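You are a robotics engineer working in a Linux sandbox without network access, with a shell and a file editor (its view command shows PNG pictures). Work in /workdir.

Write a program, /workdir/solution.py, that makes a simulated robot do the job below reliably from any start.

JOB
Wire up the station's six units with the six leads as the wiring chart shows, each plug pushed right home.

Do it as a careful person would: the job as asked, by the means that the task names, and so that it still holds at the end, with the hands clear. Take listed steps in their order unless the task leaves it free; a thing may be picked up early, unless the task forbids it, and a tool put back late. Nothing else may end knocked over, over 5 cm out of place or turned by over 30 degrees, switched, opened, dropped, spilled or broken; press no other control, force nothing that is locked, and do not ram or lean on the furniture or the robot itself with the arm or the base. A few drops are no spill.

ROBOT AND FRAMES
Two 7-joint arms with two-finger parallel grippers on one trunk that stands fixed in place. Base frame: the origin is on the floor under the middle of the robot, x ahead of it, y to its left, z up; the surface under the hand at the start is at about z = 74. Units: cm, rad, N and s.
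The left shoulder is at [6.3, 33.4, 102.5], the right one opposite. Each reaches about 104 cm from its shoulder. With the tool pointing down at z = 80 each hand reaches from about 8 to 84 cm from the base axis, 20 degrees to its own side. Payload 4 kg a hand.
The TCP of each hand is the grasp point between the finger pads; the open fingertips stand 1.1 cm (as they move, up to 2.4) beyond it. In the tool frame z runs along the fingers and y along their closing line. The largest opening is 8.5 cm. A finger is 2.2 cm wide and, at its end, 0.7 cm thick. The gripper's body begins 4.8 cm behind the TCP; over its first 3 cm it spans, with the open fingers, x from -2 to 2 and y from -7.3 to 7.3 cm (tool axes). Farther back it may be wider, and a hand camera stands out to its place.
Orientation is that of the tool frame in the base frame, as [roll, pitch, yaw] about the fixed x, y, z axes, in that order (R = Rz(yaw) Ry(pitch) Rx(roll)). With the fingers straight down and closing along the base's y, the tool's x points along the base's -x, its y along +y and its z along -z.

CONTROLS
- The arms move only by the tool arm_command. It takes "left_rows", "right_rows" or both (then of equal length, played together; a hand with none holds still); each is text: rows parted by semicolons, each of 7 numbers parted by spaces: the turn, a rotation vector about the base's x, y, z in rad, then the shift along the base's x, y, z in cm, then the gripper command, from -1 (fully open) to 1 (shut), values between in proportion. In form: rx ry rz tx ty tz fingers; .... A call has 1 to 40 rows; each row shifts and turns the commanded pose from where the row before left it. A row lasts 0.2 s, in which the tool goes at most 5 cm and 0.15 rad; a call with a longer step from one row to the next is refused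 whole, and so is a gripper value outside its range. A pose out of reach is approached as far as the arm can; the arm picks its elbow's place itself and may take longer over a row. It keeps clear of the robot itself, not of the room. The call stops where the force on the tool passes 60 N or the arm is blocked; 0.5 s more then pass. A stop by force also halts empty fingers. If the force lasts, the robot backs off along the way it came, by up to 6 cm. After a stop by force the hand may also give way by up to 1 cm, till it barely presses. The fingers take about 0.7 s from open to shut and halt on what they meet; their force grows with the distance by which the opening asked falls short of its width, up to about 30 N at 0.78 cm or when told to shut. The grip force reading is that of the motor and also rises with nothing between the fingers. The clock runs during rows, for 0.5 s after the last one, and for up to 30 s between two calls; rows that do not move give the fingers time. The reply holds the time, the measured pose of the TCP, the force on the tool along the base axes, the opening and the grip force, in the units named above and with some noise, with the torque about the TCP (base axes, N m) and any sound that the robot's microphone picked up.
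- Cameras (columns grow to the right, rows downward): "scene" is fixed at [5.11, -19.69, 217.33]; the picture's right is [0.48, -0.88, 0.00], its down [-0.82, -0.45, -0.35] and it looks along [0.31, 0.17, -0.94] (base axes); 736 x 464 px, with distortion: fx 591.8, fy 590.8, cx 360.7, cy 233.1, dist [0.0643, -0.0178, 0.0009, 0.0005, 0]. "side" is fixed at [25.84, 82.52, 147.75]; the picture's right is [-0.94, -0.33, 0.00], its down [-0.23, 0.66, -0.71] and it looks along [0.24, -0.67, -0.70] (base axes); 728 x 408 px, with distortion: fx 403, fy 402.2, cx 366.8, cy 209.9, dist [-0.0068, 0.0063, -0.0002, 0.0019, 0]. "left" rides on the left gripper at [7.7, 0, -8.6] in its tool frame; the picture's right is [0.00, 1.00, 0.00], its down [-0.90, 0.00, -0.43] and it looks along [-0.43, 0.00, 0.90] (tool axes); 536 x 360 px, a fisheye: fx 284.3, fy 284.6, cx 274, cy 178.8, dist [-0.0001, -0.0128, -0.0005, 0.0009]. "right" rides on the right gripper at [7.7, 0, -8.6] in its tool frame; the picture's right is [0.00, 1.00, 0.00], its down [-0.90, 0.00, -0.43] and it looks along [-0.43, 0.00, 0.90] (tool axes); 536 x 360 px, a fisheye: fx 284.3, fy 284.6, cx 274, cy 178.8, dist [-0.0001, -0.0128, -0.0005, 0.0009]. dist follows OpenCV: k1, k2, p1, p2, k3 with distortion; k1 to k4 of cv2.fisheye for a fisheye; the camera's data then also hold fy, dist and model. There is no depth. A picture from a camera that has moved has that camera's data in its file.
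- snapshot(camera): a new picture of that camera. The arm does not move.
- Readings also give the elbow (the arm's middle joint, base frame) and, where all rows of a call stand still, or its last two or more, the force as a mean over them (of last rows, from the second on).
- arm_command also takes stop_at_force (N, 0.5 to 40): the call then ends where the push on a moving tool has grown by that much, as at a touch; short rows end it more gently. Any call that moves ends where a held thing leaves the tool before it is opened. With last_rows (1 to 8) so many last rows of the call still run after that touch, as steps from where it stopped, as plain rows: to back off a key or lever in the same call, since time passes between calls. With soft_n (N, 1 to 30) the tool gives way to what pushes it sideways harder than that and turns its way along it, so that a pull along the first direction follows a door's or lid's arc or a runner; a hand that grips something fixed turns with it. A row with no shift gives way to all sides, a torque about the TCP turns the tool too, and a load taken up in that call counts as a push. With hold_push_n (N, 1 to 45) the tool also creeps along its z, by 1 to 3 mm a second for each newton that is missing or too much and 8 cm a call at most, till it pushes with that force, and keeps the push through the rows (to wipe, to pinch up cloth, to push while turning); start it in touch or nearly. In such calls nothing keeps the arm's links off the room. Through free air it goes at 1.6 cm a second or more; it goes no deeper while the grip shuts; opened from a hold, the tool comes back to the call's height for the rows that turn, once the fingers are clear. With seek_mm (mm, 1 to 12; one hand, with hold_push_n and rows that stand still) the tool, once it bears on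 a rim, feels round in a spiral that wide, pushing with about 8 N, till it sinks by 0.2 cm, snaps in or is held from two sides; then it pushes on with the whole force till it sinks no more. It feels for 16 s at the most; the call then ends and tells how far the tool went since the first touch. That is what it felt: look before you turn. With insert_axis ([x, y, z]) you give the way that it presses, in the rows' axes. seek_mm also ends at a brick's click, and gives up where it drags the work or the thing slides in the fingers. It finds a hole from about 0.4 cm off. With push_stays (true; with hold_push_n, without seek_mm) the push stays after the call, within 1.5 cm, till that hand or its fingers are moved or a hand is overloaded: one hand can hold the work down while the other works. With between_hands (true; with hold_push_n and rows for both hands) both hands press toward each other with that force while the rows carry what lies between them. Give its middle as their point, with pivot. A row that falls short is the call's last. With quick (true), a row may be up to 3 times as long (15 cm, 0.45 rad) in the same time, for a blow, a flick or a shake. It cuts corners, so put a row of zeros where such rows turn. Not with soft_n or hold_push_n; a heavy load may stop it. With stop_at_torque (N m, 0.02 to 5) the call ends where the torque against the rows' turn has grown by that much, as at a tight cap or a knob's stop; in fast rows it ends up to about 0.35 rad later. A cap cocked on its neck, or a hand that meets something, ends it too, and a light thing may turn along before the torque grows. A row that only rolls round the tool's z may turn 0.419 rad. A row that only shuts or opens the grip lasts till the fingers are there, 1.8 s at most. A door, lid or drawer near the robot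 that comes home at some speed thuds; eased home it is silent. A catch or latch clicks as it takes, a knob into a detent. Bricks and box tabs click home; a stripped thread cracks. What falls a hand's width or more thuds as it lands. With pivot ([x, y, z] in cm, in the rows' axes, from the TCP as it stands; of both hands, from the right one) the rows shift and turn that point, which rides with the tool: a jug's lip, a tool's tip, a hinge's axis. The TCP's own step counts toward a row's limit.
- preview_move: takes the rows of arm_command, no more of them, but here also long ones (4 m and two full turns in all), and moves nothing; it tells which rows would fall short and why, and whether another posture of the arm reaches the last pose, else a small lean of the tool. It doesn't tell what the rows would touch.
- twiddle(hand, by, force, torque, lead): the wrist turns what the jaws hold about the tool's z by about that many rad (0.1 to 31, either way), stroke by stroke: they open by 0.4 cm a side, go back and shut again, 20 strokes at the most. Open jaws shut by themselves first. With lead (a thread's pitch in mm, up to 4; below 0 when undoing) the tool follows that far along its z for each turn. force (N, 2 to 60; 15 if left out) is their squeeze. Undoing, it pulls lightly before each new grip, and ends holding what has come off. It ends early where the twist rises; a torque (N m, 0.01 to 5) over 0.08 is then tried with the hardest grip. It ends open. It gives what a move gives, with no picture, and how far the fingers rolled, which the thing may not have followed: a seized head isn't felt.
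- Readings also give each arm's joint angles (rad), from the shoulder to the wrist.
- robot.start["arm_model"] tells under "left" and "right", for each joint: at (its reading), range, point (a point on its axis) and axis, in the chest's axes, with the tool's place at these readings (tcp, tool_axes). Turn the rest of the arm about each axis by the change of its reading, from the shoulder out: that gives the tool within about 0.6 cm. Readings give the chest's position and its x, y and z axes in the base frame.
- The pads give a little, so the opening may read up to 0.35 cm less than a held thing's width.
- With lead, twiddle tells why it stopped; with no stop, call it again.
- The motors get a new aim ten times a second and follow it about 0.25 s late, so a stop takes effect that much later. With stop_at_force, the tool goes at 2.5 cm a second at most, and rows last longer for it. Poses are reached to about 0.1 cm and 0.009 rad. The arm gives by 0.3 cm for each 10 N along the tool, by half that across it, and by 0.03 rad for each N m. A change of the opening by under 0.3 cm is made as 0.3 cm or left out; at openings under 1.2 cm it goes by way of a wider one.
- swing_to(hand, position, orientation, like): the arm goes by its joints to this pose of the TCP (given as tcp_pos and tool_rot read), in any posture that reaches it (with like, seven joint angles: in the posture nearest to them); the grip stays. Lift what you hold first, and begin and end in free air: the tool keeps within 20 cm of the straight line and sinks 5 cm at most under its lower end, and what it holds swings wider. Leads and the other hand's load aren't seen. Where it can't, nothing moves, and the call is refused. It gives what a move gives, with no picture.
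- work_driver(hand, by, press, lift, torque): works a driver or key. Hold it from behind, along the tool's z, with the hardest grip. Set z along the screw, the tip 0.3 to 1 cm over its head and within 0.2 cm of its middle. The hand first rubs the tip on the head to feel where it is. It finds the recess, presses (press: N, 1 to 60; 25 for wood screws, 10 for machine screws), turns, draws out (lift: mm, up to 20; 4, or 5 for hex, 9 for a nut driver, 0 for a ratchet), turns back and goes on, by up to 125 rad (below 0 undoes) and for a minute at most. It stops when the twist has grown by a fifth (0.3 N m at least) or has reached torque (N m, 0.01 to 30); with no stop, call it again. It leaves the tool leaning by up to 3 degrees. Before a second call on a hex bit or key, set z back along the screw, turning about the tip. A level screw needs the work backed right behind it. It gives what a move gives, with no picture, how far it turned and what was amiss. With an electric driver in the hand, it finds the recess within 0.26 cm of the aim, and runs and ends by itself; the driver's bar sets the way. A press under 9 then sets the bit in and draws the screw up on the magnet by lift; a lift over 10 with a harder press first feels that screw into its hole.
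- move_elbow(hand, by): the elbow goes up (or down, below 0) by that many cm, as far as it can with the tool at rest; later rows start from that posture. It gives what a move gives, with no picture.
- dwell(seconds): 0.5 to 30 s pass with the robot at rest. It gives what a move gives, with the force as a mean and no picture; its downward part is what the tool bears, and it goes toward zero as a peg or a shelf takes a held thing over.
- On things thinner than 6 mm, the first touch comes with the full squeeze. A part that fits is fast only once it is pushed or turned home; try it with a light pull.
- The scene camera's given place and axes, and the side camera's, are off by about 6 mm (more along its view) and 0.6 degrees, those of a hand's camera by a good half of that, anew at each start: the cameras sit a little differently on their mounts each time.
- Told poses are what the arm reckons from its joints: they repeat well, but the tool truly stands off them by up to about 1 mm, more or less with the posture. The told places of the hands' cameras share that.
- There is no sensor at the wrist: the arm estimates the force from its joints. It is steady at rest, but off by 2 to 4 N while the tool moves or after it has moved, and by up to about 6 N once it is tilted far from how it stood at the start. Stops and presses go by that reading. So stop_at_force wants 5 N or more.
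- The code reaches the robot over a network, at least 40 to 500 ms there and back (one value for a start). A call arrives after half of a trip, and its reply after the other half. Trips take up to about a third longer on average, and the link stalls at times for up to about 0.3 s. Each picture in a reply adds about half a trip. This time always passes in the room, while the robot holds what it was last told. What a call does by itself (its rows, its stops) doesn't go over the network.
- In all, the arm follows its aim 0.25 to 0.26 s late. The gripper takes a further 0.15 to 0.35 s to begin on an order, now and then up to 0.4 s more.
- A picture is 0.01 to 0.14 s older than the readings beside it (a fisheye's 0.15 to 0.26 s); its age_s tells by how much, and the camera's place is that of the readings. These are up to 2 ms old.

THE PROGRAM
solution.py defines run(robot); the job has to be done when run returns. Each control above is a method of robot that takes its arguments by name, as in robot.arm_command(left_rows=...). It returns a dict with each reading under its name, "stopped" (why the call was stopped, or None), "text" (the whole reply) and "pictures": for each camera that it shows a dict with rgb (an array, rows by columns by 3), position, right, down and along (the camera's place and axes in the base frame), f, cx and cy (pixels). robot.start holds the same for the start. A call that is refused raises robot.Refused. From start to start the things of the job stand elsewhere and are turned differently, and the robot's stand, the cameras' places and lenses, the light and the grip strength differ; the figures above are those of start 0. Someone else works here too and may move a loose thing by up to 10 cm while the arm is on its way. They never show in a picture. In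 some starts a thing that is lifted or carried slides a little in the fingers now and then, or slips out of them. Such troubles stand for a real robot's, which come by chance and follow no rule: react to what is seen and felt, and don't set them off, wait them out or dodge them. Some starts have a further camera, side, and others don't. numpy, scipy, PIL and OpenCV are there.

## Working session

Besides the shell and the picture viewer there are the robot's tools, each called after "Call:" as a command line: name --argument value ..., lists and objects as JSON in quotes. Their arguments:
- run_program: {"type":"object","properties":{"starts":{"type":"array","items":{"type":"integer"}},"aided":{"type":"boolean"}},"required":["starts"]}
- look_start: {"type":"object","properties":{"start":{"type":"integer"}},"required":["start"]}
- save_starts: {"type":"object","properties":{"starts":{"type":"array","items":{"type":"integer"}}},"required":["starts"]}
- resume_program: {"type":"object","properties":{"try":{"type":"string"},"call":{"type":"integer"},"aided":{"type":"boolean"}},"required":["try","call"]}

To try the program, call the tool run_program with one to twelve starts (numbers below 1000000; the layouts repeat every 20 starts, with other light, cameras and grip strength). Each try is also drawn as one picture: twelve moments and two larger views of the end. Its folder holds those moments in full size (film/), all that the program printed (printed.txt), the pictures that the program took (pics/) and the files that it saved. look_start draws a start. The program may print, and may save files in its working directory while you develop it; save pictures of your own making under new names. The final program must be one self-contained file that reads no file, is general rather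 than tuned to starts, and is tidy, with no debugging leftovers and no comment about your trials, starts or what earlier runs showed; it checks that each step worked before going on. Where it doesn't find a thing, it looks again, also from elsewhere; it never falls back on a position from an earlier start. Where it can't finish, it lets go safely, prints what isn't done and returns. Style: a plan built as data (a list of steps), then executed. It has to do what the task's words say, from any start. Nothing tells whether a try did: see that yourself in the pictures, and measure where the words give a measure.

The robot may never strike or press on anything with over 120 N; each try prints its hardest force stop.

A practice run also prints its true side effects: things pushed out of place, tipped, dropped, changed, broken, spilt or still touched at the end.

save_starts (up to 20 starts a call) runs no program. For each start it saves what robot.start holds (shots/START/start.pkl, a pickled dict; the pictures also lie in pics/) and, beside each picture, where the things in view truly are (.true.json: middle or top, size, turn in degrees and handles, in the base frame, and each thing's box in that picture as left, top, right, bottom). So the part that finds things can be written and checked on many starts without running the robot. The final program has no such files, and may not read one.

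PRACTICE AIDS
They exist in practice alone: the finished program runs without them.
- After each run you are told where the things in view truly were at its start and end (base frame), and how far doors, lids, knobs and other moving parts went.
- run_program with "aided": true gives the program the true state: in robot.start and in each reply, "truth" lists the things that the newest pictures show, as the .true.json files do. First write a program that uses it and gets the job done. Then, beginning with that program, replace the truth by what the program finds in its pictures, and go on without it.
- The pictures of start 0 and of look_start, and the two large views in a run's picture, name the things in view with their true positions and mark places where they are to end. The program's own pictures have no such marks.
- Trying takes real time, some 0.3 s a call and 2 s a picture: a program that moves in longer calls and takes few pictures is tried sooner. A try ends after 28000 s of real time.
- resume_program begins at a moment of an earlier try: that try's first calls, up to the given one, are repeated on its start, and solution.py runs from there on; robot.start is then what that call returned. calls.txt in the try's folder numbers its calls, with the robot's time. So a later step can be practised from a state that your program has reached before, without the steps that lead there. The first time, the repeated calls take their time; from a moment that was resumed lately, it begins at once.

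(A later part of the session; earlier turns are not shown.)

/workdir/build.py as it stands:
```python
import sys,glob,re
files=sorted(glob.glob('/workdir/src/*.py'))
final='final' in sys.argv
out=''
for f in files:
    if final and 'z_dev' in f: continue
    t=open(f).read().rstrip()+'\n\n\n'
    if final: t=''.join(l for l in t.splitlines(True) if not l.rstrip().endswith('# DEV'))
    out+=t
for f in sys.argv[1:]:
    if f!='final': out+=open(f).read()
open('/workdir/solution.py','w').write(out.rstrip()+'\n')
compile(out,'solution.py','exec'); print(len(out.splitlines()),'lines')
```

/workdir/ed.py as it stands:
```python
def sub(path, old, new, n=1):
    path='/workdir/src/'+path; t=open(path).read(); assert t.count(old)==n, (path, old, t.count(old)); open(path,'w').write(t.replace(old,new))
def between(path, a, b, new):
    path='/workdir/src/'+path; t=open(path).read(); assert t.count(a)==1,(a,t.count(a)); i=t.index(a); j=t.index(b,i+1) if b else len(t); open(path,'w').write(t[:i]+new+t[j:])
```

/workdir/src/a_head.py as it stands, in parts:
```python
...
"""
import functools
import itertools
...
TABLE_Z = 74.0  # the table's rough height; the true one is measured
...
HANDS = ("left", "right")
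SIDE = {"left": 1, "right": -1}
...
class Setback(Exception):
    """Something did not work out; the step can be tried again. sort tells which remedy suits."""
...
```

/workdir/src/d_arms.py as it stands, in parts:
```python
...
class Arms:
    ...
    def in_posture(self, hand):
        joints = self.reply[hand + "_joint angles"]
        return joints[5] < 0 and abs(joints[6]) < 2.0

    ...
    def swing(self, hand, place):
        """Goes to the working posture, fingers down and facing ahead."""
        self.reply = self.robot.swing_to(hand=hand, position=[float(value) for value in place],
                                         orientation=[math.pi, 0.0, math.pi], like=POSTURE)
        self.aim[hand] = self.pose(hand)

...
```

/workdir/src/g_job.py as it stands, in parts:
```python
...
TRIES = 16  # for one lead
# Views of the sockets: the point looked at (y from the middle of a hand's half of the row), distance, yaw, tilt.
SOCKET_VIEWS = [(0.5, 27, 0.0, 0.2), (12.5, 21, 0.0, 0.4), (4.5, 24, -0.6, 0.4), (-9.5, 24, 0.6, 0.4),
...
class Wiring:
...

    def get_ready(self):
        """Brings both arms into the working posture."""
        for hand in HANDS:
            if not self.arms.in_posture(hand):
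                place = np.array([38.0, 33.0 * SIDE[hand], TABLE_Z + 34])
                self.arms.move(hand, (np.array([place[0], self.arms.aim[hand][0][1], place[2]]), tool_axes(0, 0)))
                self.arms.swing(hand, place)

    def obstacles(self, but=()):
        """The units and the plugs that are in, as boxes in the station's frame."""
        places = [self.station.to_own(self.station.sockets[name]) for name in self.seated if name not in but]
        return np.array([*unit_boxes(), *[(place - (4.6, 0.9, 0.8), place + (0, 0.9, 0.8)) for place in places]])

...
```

```bash
cd /workdir && cat src/b_view.py src/c_station.py src/f_grasps.py
```

```text
# ---------------------------------------------------------------- pictures

class View:
    """A hand camera's picture: fisheye geometry, and colours balanced to the table's."""

    def __init__(self, picture, mount=None):
        u, _, v = np.linalg.svd(np.array([picture["right"], picture["down"], picture["along"]], float))
        self.told_axes, self.told_place = u @ v, np.array(picture["position"], float)
        self.focal = np.array([picture["f"], picture.get("fy", picture["f"])])
        self.centre = np.array([picture["cx"], picture["cy"]])
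        self.dist = np.array(picture["dist"], float)
        self.set_mount(np.zeros(6) if mount is None else mount)
        rgb = np.asarray(picture["rgb"], np.float32)
        red, green, blue = np.moveaxis(cv2.GaussianBlur(rgb, (0, 0), 1.0), -1, 0)
        table = (green > 1.05 * red) & (blue > green) & (blue < 1.3 * green) & (green > 60)
        self.image = rgb / (np.median(rgb[table], 0) if table.sum() > 500 else 150 * TABLE_COLOUR) * TABLE_COLOUR
        self.size = np.array(rgb.shape[1::-1])

    def set_mount(self, mount):
        """mount: how far the camera is off its told pose; a shift and a turn in its own axes."""
        self.place = self.told_place + mount[:3] @ self.told_axes
        self.axes = Rotation.from_rotvec(mount[3:]).as_matrix() @ self.told_axes

    def bend(self, angle):
        a, k = angle * angle, self.dist
        return 1 + a * (k[0] + a * (k[1] + a * (k[2] + a * k[3])))

    def pixel(self, points):
        q = (np.asarray(points, float) - self.place) @ self.axes.T
        radius = np.hypot(q[..., 0], q[..., 1]) + 1e-9
        angle = np.minimum(np.arctan2(radius, q[..., 2]), 1.6)
        return q[..., :2] * (angle * self.bend(angle) / radius)[..., None] * self.focal + self.centre

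    def ray(self, pixels):
        m = (np.asarray(pixels, float) - self.centre) / self.focal
        radius = np.hypot(m[..., 0], m[..., 1]) + 1e-9
        angle = radius
        for _ in range(5):
            angle = radius / self.bend(angle)
        return np.concatenate([m * (np.sin(angle) / radius)[..., None], np.cos(angle)[..., None]], -1) @ self.axes

    def on_level(self, pixels, z):
        ray = self.ray(pixels)
        return self.place + ray * ((z - self.place[2]) / np.minimum(ray[..., 2], -0.05))[..., None]

    def shows(self, points, margin=6):
        pixels = self.pixel(points)
        inside = ((pixels > margin) & (pixels < self.size - margin)).all(-1)
        return inside & (np.linalg.norm(pixels - self.centre, axis=-1) < 1.02 * self.focal[0] - margin)

    def sample(self, layer, points, outside=0.0, blend=cv2.INTER_LINEAR):
        """The layer's values at a 2-D array of points."""
        pixels = self.pixel(points).astype(np.float32)
        return cv2.remap(layer, pixels[..., 0], pixels[..., 1], blend, borderValue=(outside,) * 3)


def grid(origin, first, second, steps_first, steps_second):
    return origin + steps_first[:, None, None] * first + steps_second[None, :, None] * second


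def tint(colours):
    """Warmth, greenness and brightness, scaled so that 1 is a clear difference."""
    red, green, blue = np.moveaxis(np.asarray(colours, np.float32), -1, 0)
    total = red + green + blue + 0.15
    return np.stack([8 * (red - blue) / total, 6 * (2 * green - red - blue) / total, 1.5 * np.log(total)], -1)


# ---------------------------------------------------------------- the station

class Station:
    """The row of units: its frame, and where each socket was measured."""

    def __init__(self, x, y, yaw, z=TABLE_Z):
        self.origin, self.yaw, self.axes = np.array([x, y, z], float), yaw, turn(Z, yaw)
        self.sockets = {name: self.to_base([0.0, UNITS[name[0]].y + y, SOCKET_HEIGHT])
                        for name, (_, y) in SOCKETS.items()}

    def to_base(self, points):
        return self.origin + np.asarray(points, float) @ self.axes.T

    def to_own(self, points):
        return (np.asarray(points, float) - self.origin) @ self.axes

    def under_loop(self, colour, points, margin=0.0):
        """Which points lie where this lead hangs once both of its plugs are in."""
        right, left = sorted(self.to_own(self.sockets[name])[1] for name in CHART[colour])
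        depth = 4.0 + math.sqrt(max(CORD_LENGTH ** 2 - (left - right) ** 2, 0)) / 2
        x, y, _ = np.moveaxis(self.to_own(points), -1, 0)
        return (x > -depth - margin) & (y > right - 3.0 - margin) & (y < left + 3.0 + margin)


def find_station(views):
    """Slides a coloured model of the row over the table. Returns the best place and how well it fits."""
    points, colours = [], []
    for unit in UNITS.values():
        for y in unit.y + np.linspace(-1, 1, 7) * (unit.width / 2 - 0.4):
            top = [((x, y, unit.height), unit.colour) for x in np.linspace(0.4, unit.depth - 0.8, 4)]
            front = [((0, y, z), 0.7 * np.array(unit.colour)) for z in (0.5, 1.5, unit.height - 0.6)]
            for point, colour in top + front + [((x, y, 0), 0.85 * TABLE_COLOUR) for x in (-0.5, -1.5)]:
                points.append(point)
                colours.append(colour)
    points, colours = np.array(points) + TABLE_Z * Z, tint(colours)
    layers = [tint(view.image) for view in views]

    def fit(poses):
        cos, sin = np.cos(poses[:, 2:]), np.sin(poses[:, 2:])
        placed = np.stack([poses[:, :1] + cos * points[:, 0] - sin * points[:, 1],
                           poses[:, 1:2] + sin * points[:, 0] + cos * points[:, 1],
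                           np.broadcast_to(points[:, 2], (len(poses), len(points)))], -1)
        return np.mean([np.exp(-((view.sample(layer, placed, 9.0) - colours) ** 2).sum(-1)).mean(-1)
                        for view, layer in zip(views, layers)], 0)

    poses = np.array([(x, y, yaw) for x in np.arange(40, 86, 2.0) for y in np.arange(-36, 30, 2.0)
                      for yaw in np.arange(-3, 4) * 0.08])
    best = poses[np.concatenate([fit(part) for part in np.array_split(poses, 10)]).argmax()]
    simplex = best + np.vstack([np.zeros(3), np.diag([1.0, 1.0, 0.03])])
    result = minimize(lambda pose: -fit(pose[None])[0], best, method="Nelder-Mead",
                      options={"initial_simplex": simplex, "xatol": 0.01, "fatol": 1e-3})
    return Station(*result.x), -result.fun


def find_mouth(view, station, name, reach):
    """Looks for a socket's dark mouth in its pale frame. Returns its pixel, or None."""
    kind, place, step = SOCKETS[name][0], station.sockets[name], 0.05
    if not view.shows(place, 15):
        return None
    across, up = np.arange(-18, 19) * step, np.arange(-16, 17) * step
    y, z = np.meshgrid(across, up, indexing="ij")
    if kind.round:
        outside = np.hypot(y, z) - kind.mouth[0] / 2
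    else:
        outside = np.maximum(abs(y) - kind.mouth[0] / 2, abs(z) - kind.mouth[1] / 2)
    pattern = np.clip(0.5 + outside / 0.2, 0, 1).astype(np.float32)
    extra = round(reach / step)
    points = grid(place, station.axes[:, 1], Z, np.arange(-18 - extra, 19 + extra) * step,
                  np.arange(-16 - extra, 17 + extra) * step)
    patch = view.sample(view.image[..., 1:].mean(-1), points)
    match = cv2.matchTemplate(patch, pattern, cv2.TM_CCOEFF_NORMED)
    i, j = np.unravel_index(match.argmax(), match.shape)
    if match[i, j] < 0.8 or not (0 < i < 2 * extra and 0 < j < 2 * extra):
        return None
    di, dj = [(a - c) / (2 * (a - 2 * b + c) - 1e-9) for a, b, c in (match[i - 1:i + 2, j], match[i, j - 1:j + 2])]
    return view.pixel(place + step * ((i + di - extra) * station.axes[:, 1] + (j + dj - extra) * Z))


def calibrate(station, views):
    """Fits the station, its sockets and both cameras' mounts to the socket mouths that the views show.

    Returns the station, the mounts, and the sockets that were seen at least twice where the fit puts them.
    """
    names, mounts = list(SOCKETS), {}
    slack = np.concatenate([[5.0, 5.0, 0.2, 0.02], np.tile([0.4] * 3 + [0.007] * 3, 2),
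                            np.tile([0.03, 0.06, 0.03], len(names))])
    first = np.concatenate([station.origin[:2], [station.yaw, station.origin[2]], np.zeros(len(slack) - 4)])

    def apply(change):
        values = first + change
        fitted = Station(*values[:4])
        for name, offset in zip(names, values[16:].reshape(-1, 3)):
            fitted.sockets[name] += fitted.axes @ offset
        for hand, mount in zip(HANDS, values[4:16].reshape(2, 6)):
            mounts[hand] = mount
            for view in views[hand]:
                view.set_mount(mount)
        return fitted

    def errors(change):
        fitted = apply(change)
        return np.array([view.pixel(fitted.sockets[name]) - pixel for view, name, pixel in marks]).reshape(-1, 2)

    change = np.zeros(len(slack))
    for reach in (1.5, 0.4):
        station = apply(change)
        marks = [(view, name, find_mouth(view, station, name, reach)) for hand in HANDS for view in views[hand]
                 for name in names if np.linalg.norm(station.sockets[name] - view.place) < 33]
        marks = [mark for mark in marks if mark[2] is not None]
        change = least_squares(lambda values: np.concatenate([2 * errors(values).ravel(), values / slack]),
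                               change, x_scale=slack, loss="soft_l1").x
    good = [mark[1] for mark, error in zip(marks, errors(change)) if np.linalg.norm(error) < 1.5]
    return apply(change), mounts, {name for name in names if good.count(name) >= 2}


# ---------------------------------------------------------------- planning grasps

@functools.lru_cache(maxsize=None)
def hand_points(opening):
    """Points on the hand's surface, in the tool's frame."""
    points = []
    for low, high in hand_boxes(opening):
        steps = [np.linspace(a, b, math.ceil((b - a) / 1.1) + 1) for a, b in zip(low, high)]
        box = np.stack(np.meshgrid(*steps), -1).reshape(-1, 3)
        points.append(box[((box == low) | (box == high)).any(1)])
    return np.concatenate(points)


def gap_to_boxes(points, boxes):
    """The least distance from the points to the boxes, or to the room under them."""
    points = points[points[:, 2] < boxes[:, 1, 2].max() + 1.0, None]
    beyond = np.maximum((boxes[:, 0] - points) * (1, 1, 0), points - boxes[:, 1])
    return np.linalg.norm(np.maximum(beyond, 0), axis=-1).min(initial=99.0)


def raised(pose, height):
    return pose[0] + height * Z, pose[1]


class Grasp(namedtuple("Grasp", "hand pose opening plug cost")):
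    """A hand's pose at a plug, with the plug as it lies once the fingers have shut on it."""

    def carrying(self, place, axes):
        """The hand's pose that brings the plug to this place and these axes."""
        rotation = axes @ self.plug.axes.T
        return place + rotation @ (self.pose[0] - self.plug.place), rotation @ self.pose[1]


def body_grasps(plug, table_z):
    """All ways to take a plug by its body from above, the best first."""
    kind, grasps = plug.kind, []
    for tilt, lean, height, back, slack in itertools.product(
            (0.1, 0.0, 0.2, 0.3), (0.0, 0.1, -0.1, 0.2, -0.2, 0.3, -0.3), (0.1, 0.45), (0.5, 0.9, 0.2), (1.4, 0.8)):
        rise = 0.0 if kind.round else kind.width / 2 * math.sin(abs(lean))
        held = plug._replace(place=plug.place + rise * Z, roll=plug.roll + lean)
        axes, opening = tool_axes(plug.yaw, tilt + plug.pitch, held.roll), kind.width + slack
        middle = plug.place - back * plug.axes[:, 0]
        tips = np.concatenate([tip_corners(opening), tip_corners(kind.width)])
        above = max((table_z + height - middle[2] - (tips @ axes[2]).min()) / -axes[2, 2],
                    fingertip(kind.width) - kind.height / 2)
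        bite = fingertip(kind.width) - above - rise
        if bite > (0.12 if kind.round else 0.5 - kind.height / 2):
            cost = (2 * abs(tilt - 0.1) + (3 if kind.round else 5) * abs(lean) + abs(back - 0.5) + 0.5 * (1.4 - slack)
                    + (4.0 if kind.round else 2.0) * max(0.35 - bite, 0.0))
            grasps.append(Grasp(None, (middle - above * axes[:, 2], axes), opening, held, cost))
    return sorted(grasps, key=lambda grasp: grasp.cost)


def sleeve_grasp(plug, lean, table_z):
    """A leaning grasp just behind a plug's body, by which it can be rolled."""
    axes, opening = tool_axes(plug.yaw, 0.0, lean), 1.6
    middle = plug.place - (plug.kind.length / 2 + 1.35) * ahead(plug.yaw)
    above = (table_z + 0.05 - middle[2] - (tip_corners(opening) @ axes[2]).min()) / -axes[2, 2]
    return Grasp(None, (middle - above * axes[:, 2], axes), opening, plug, 0.0)


def cord_grasps(plug, spots, table_z):
    """All ways to take a lead at the spots (place, direction, thickness), so as to move the plug."""
    grasps = []
    for (place, direction, thickness), way, skew, tilt in itertools.product(
            spots, (0, math.pi), (0.0, 0.4, -0.4, 0.8, -0.8), (0.0, 0.35)):
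        yaw = wrap(direction + way + skew)
        axes, opening = tool_axes(yaw, tilt), (thickness + 1.1) / math.cos(skew) + 2.2 * abs(math.tan(skew))
        tcp = place - (fingertip(opening) * axes[:, 2] + (0.7 if tilt else 0.0) * axes[:, 0])
        tcp[2] = table_z - 0.08 - (tip_corners(opening) @ axes[2]).min()
        distance = np.linalg.norm((place - plug.place)[:2])
        cost = (0.25 * abs(distance - 2.8) + 1.5 * abs(skew) + 2 * tilt + 0.2 * abs(yaw)
                + (0.5 if math.cos(yaw - plug.yaw) < 0 else 0.0))
        if abs(yaw) < 2.4:
            grasps.append(Grasp(None, (tcp, axes), opening, plug, cost))
    return grasps


class Clutter:
    """A map of the table round one lead: how far each spot is from this lead, from others, and from thick things.

    With two close pictures of the same place (stereo), a spot counts as taken only if both have the same lead at
    some height above it.
    """

    STEP = 0.15

    def __init__(self, pictures, station, plug, stereo):
        self.station, self.plug, reach = station, plug, 20 if stereo else 36
        self.corner = np.array([-34.0, station.to_own(plug.place)[1] - reach, 0.0])
        self.spots = grid(station.to_base(self.corner), station.axes[:, 0], station.axes[:, 1],
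                          np.arange(0, 46, self.STEP), np.arange(0, 2 * reach, self.STEP))
        self.own, foreign = np.zeros((2, *self.spots.shape[:2]), bool)
        for height in (4.0, 3.5, 3.0, 2.5, 2.0, 1.5, 1.15, 0.85, 0.55, 0.25) if stereo else (0.3,):
            labels = np.array([layers.labels_at(self.spots + height * Z) for layers in pictures])
            lead = labels.max(0)
            taken, unseen = lead > BARE, lead == HIDDEN
            if stereo:
                taken &= ((labels == lead) | (labels == HIDDEN) & (height < 1.0)).all(0)
            self.own |= taken & (lead == COLOURS.index(plug.colour))
            foreign |= taken & (lead != COLOURS.index(plug.colour))
        along, across, _ = np.moveaxis((self.spots - plug.place) @ turn(Z, plug.yaw), -1, 0)
        half = plug.kind.length / 2
        self.on_plug = (abs(across) < plug.kind.width / 2 + 0.4) & (along > -half - 0.3) & (along < half + 1.6)
        rest = foreign | self.own & ~self.on_plug
        thick = ndimage.binary_opening(rest, iterations=3)
        masks = {"foreign": foreign | unseen, "other": rest | unseen, "thick": thick | unseen,
                 "any": foreign | self.own | unseen}
        self.distance = {name: ndimage.distance_transform_edt(~np.pad(mask[1:-1, 1:-1], 1, constant_values=True))
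                         * self.STEP for name, mask in masks.items()}

    def room(self, sort, points):
        """How far each point is from the nearest thing of that sort."""
        cells = ((self.station.to_own(points) - self.corner)[..., :2] / self.STEP).round().astype(int)
        cells = np.clip(cells, 0, np.array(self.own.shape) - 1)
        return self.distance[sort][cells[..., 0], cells[..., 1]]

    def cord_spots(self, reach):
        """Places on the lead near the plug, each with the lead's direction and thickness there."""
        cells, spots = self.spots[self.own & ~self.on_plug], []
        distances = np.linalg.norm((cells - self.plug.place)[:, :2], axis=1)
        left = cells[np.argsort(distances)][:np.sum(distances < reach)]
        while len(left):
            middle = cells[np.linalg.norm(cells - left[0], axis=1) < 0.7].mean(0)
            near = cells[np.linalg.norm(cells - middle, axis=1) < 1.2]
            left = left[np.linalg.norm(left - left[0], axis=1) > 0.8]
            if len(near) > 20:
                spreads, axes = np.linalg.eigh(np.cov(near[:, :2].T))
                if spreads[1] > 3 * spreads[0] and spreads[1] > 0.25:
                    spots.append((middle, math.atan2(axes[1, 1], axes[0, 1]), math.sqrt(12 * spreads[0])))
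        return spots


def finger_zones(grasp):
    """Points under the open fingertips, and points between them."""
    place, axes = grasp.pose
    tip, along, half = place + fingertip(grasp.opening) * axes[:, 2], np.linspace(-1.1, 1.1, 12), grasp.opening / 2
    under = half + np.linspace(0, 0.75, 5)
    return (grid(tip, axes[:, 0], axes[:, 1], along, np.concatenate([under, -under])),
            grid(tip, axes[:, 0], axes[:, 1], along, np.linspace(-half, half, 21)))


def body_is_free(grasp, clutter):
    """Whether the fingers can shut on the plug's body and catch nothing else."""
    under, between = finger_zones(grasp)
    plug, kind = grasp.plug, grasp.plug.kind
    top = np.linspace(-0.4, 0.4, 17)[:, None] * kind.length * plug.axes[:, 0] + plug.place
    if clutter.room("foreign", top).min() == 0:
        return False
    if under[..., 2].min() > clutter.station.origin[2] + CORD:
        return min(clutter.room("thick", under).min(), clutter.room("thick", between).min()) > 0.1
    return clutter.room("other", under).min() > 0.2 and clutter.room("foreign", between).min() > 0


def crowding(grasp, clutter):
    """What it costs that a grasp on a cord comes down on something, or catches another lead too."""
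    under, between = finger_zones(grasp)
    return (8 * max(0.45 - clutter.room("any", under).min(), 0) + 4 * (clutter.room("thick", under).min() == 0)
            + 5 * (clutter.room("foreign", between).min() == 0))
```

```bash
cd /workdir && cat > /tmp/p1.py <<'EOF'
from ed import *
between('src/g_job.py','    def get_ready(self):','    def obstacles(self','''    def get_ready(self):
        """Brings both arms into the working posture. The robot does not find a way to every place."""
        for hand in HANDS:
            for x, y, z in READY_PLACES * 2:
                if not self.arms.in_posture(hand):
                    with contextlib.suppress(self.robot.Refused):
                        self.arms.swing(hand, np.array([x, y * SIDE[hand], TABLE_Z + z]))
            if not self.arms.in_posture(hand):
                raise Setback("the %s arm does not get into its working posture" % hand)

''')
sub('src/g_job.py','''# Views of the sockets:''','''READY_PLACES = [(46, 33, 34), (46, 20, 34), (46, 45, 34), (38, 33, 34), (46, 33, 42), (52, 28, 38)]
# Views of the sockets:''')
sub('src/a_head.py','import functools','import contextlib\nimport functools')
EOF
cat ed.py; python3 /tmp/p1.py; grep -n "def get_ready" -A14 src/g_job.py; cat e8.py; cat lay.txt
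```

```text
def sub(path, old, new, n=1):
    path='/workdir/src/'+path; t=open(path).read(); assert t.count(old)==n, (path, old, t.count(old)); open(path,'w').write(t.replace(old,new))
def between(path, a, b, new):
    path='/workdir/src/'+path; t=open(path).read(); assert t.count(a)==1,(a,t.count(a)); i=t.index(a); j=t.index(b,i+1) if b else len(t); open(path,'w').write(t[:i]+new+t[j:])
64:    def get_ready(self):
65-        """Brings both arms into the working posture."""
66-        for hand in HANDS:
67-            if not self.arms.in_posture(hand):
68-                place = np.array([38.0, 33.0 * SIDE[hand], TABLE_Z + 34])
69-                self.arms.move(hand, (np.array([place[0], self.arms.aim[hand][0][1], place[2]]), tool_axes(0, 0)))
70-                self.arms.swing(hand, place)
71-
72-    def obstacles(self, but=()):
73-        """The units and the plugs that are in, as boxes in the station's frame."""
74-        places = [self.station.to_own(self.station.sockets[name]) for name in self.seated if name not in but]
75-        return np.array([*unit_boxes(), *[(place - (4.6, 0.9, 0.8), place + (0, 0.9, 0.8)) for place in places]])
76-
77-    def look(self, hand, but=()):
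78-        place, axes = self.arms.pose(hand)
def run(robot):
    w = Wiring(robot); a = w.arms
    for hand in HANDS:
        j0, (p0, _) = list(a.reply[hand + '_joint angles']), a.pose(hand)
        if j0[6] > 0: continue
        for pre in (None, (38, 0), (46, 6)):
            for x, y, z, like in [(38, 33, 34, POSTURE), (46, 33, 34, POSTURE), (46, 20, 34, POSTURE), (46, 45, 34, POSTURE), (46, 33, 42, POSTURE), (46, 33, 34, [0.7, 0.35, 0.95, 1.6, 2.85, -1.3, 0.3])]:
                if pre: a.move(hand, (np.array([pre[0], p0[1], TABLE_Z + 34 + pre[1]]), tool_axes(0, 0)))
                try:
                    a.reply = robot.swing_to(hand=hand, position=[x, y * SIDE[hand], TABLE_Z + z], orientation=[math.pi, 0, math.pi], like=like)
                    print(hand[0], pre, x, y, z, np.round(a.reply[hand + '_joint angles'], 1).tolist(), a.reply['t'], a.reply['stopped'])
                except robot.Refused as e:
                    print(hand[0], pre, x, y, z, 'no'); continue
                try: a.reply = robot.swing_to(hand=hand, position=p0.tolist(), orientation=[math.pi, 0, math.pi], like=j0)
                except robot.Refused as e: print('no way back'); return
                a.aim[hand] = a.pose(hand)
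 0 57  -2 y  -1.4, 47  -6.2, 15 | w  -8.9, 32  -4.9, -0 | r -18.2, 52  -5.6, 22 | g -12.8, -9  -7.4,-41 | o -18.4, -2 -15.2,-34 | b -11.4, -3 -20.7,-30
 1 67 -12 y   0.9, 47  -2.3, 14 | w -19.1, 34 -21.1,  2 | r -23.8, 44 -21.6, 12 | g  -5.2, -3  -8.8,-34 | o -25.9,  6 -16.1,-24 | b -22.3, -9 -22.6,-36
 2 57  -2 y -11.6, 33 -10.4,  2 | w -15.7, 41 -13.2,  9 | r -21.8, 36 -24.0,  4 | g  -5.1, -2 -12.8,-33 | o -17.2, -0 -22.2,-32 | b -19.6,-15 -14.7,-42
 3 72  -2 y  -3.1, 40 -11.3,  8 | w -18.1, 34 -25.6,  2 | r -21.4, 44 -26.2, 13 | g -12.0, -5  -7.2,-36 | o  -3.1,-16  -6.2,-48 | b -24.7, -8 -21.0,-35
 4 57 -16 y  -7.2, 37  -9.3,  4 | w -21.1, 35 -16.5,  3 | r -22.7, 27 -19.7, -4 | g -10.6, -2  -8.2,-34 | o -23.8,  5 -18.7,-26 | b -13.5,-17 -10.8,-45
 5 57 -12 y  -8.8, 29 -16.3, -3 | w -24.5, 41 -19.1,  9 | r -17.1, 48 -15.7, 16 | g  -3.1, -5  -7.4,-37 | o  -7.4, -6 -17.7,-36 | b -26.9, -6 -24.7,-34
 6 52 -22 y  -6.3, 41  -3.2,  9 | w -16.8, 40 -21.5,  8 | r -21.5, 50 -21.4, 18 | g -10.0,-11  -4.6,-42 | o  -6.4, -1 -18.4,-31 | b -24.0, -7 -21.0,-35
 7 52  -2 y   5.7, 48  -5.2, 18 | w -15.3, 38 -26.9, 10 | r -23.0, 28 -12.3, -3 | g  -4.6, -2 -12.6,-33 | o  -4.1,-14 -11.9,-45 | b -25.1, -2 -22.5,-30
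 8 62  -2 y -11.3, 44  -4.4, 12 | w -20.4, 37 -19.5,  4 | r -16.1, 47 -25.6, 16 | g  -5.9,  5  -6.9,-27 | o -17.7, -7 -16.4,-39 | b -23.8, -2 -21.4,-29
 9 67 -16 y  -6.4, 40  -8.6,  8 | w -20.9, 42 -14.5, 10 | r -21.6, 30 -21.1, -2 | g  -9.8, -9  -4.7,-41 | o -17.7, -5 -14.0,-37 | b -22.5,-15 -12.9,-41
10 62 -12 y   0.6, 46  -4.7, 14 | w  -3.0, 38  -9.4,  6 | r -24.6, 36 -26.5,  4 | g  -4.5,-13  -4.1,-45 | o -20.7, -8 -21.6,-40 | b -14.4, -4 -21.8,-31
11 72 -16 y  -8.3, 42  -8.9, 10 | w  -5.1, 29 -15.1, -2 | r -22.5, 42 -26.3, 11 | g  -6.8,  1  -7.4,-30 | o -14.3, -9 -24.5,-40 | b -22.2, -5 -14.6,-32
12 67 -16 y  -3.5, 35  -7.3,  3 | w  -7.3, 28 -12.6, -4 | r -20.5, 38 -20.6,  6 | g  -3.3, -1  -7.2,-33 | o  -4.5,-10  -2.8,-42 | b -24.5, -3 -24.0,-31
13 72  -2 y  -0.9, 49  -9.5, 18 | w -15.9, 35 -12.2,  2 | r -20.3, 50 -24.8, 18 | g  -6.1, -1 -11.6,-32 | o -13.6, -8  -9.8,-39 | b -26.3, -1 -22.2,-28
14 57  -2 y -10.7, 44 -12.5, 11 | w -19.5, 40 -17.5,  8 | r -24.2, 42 -25.2, 10 | g  -7.3, -4  -4.9,-35 | o -13.3, -1 -19.8,-32 | b -26.1,-15 -18.0,-42
15 67  -2 y  -0.8, 34  -3.6,  1 | w -13.9, 36 -14.2,  4 | r -21.7, 44 -23.4, 12 | g -13.1, -4 -12.9,-36 | o -17.7,-10 -17.5,-42 | b -22.5, -5 -24.8,-32
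16 62  -6 y -13.6, 41  -8.0,  9 | w -20.0, 32  -9.8,  1 | r -22.0, 43 -24.4, 11 | g  -8.3, -8  -4.2,-40 | o -14.0, -4  -8.1,-36 | b -24.2,-16 -14.0,-42
17 62  -6 y  -2.9, 45 -12.2, 14 | w  -7.2, 54  -1.8, 22 | r -21.2, 48 -23.2, 16 | g  -4.6, -6  -4.2,-38 | o -26.1,  6 -20.3,-25 | b -24.8, -7 -24.9,-35
18 67  -2 y  -7.8, 33 -11.7,  0 | w  -7.2, 50  -4.6, 18 | r -25.0, 30 -26.3, -2 | g  -4.3,  6 -11.0,-25 | o  -4.1,-12 -13.3,-42 | b -22.5,-12 -20.7,-39
19 72  -6 y   1.8, 46  -9.8, 16 | w -18.2, 31 -17.7, -1 | r -23.8, 42 -27.1, 11 | g  -3.4,  1 -10.5,-30 | o -22.5, -7 -17.5,-38 | b -14.8, -4 -22.0,-30Traceback (most recent call last):
  File "/tmp/p1.py", line 2, in <module>
    between('src/g_job.py','    def get_ready(self):','    def obstacles(self','''    def get_ready(self):
    ~~~~~~~^^^^^^^^^^^^^^^^^^^^^^^^^^^^^^^^^^^^^^^^^^^^^^^^^^^^^^^^^^^^^^^^^^^^^^^^^^^^^^^^^^^^^^^^^^^^^^^
            """Brings both arms into the working posture. The robot does not find a way to every place."""
            ^^^^^^^^^^^^^^^^^^^^^^^^^^^^^^^^^^^^^^^^^^^^^^^^^^^^^^^^^^^^^^^^^^^^^^^^^^^^^^^^^^^^^^^^^^^^^^
    ...<7 lines>...
    
    
    ''')
    ^^^^
  File "/workdir/ed.py", line 4, in between
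    path='/workdir/src/'+path; t=open(path).read(); assert t.count(a)==1,(a,t.count(a)); i=t.index(a); j=t.index(b,i+1) if b else len(t); open(path,'w').write(t[:i]+new+t[j:])
                                 ~~~~^^^^^^
FileNotFoundError: [Errno 2] No such file or directory: '/workdir/src/src/g_job.py'
```

```bash
cd /workdir && sed -i "s#'src/#'#" /tmp/p1.py && cp /tmp/p1.py p1.py && python3 p1.py; grep -n "def get_ready" -A14 src/g_job.py; python3 build.py
```

```text
65:    def get_ready(self):
66-        """Brings both arms into the working posture. The robot does not find a way to every place."""
67-        for hand in HANDS:
68-            for x, y, z in READY_PLACES * 2:
69-                if not self.arms.in_posture(hand):
70-                    with contextlib.suppress(self.robot.Refused):
71-                        self.arms.swing(hand, np.array([x, y * SIDE[hand], TABLE_Z + z]))
72-            if not self.arms.in_posture(hand):
73-                raise Setback("the %s arm does not get into its working posture" % hand)
74-
75-    def obstacles(self, but=()):
76-        """The units and the plugs that are in, as boxes in the station's frame."""
77-        places = [self.station.to_own(self.station.sockets[name]) for name in self.seated if name not in but]
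78-        return np.array([*unit_boxes(), *[(place - (4.6, 0.9, 0.8), place + (0, 0.9, 0.8)) for place in places]])
79-
1463 lines
```

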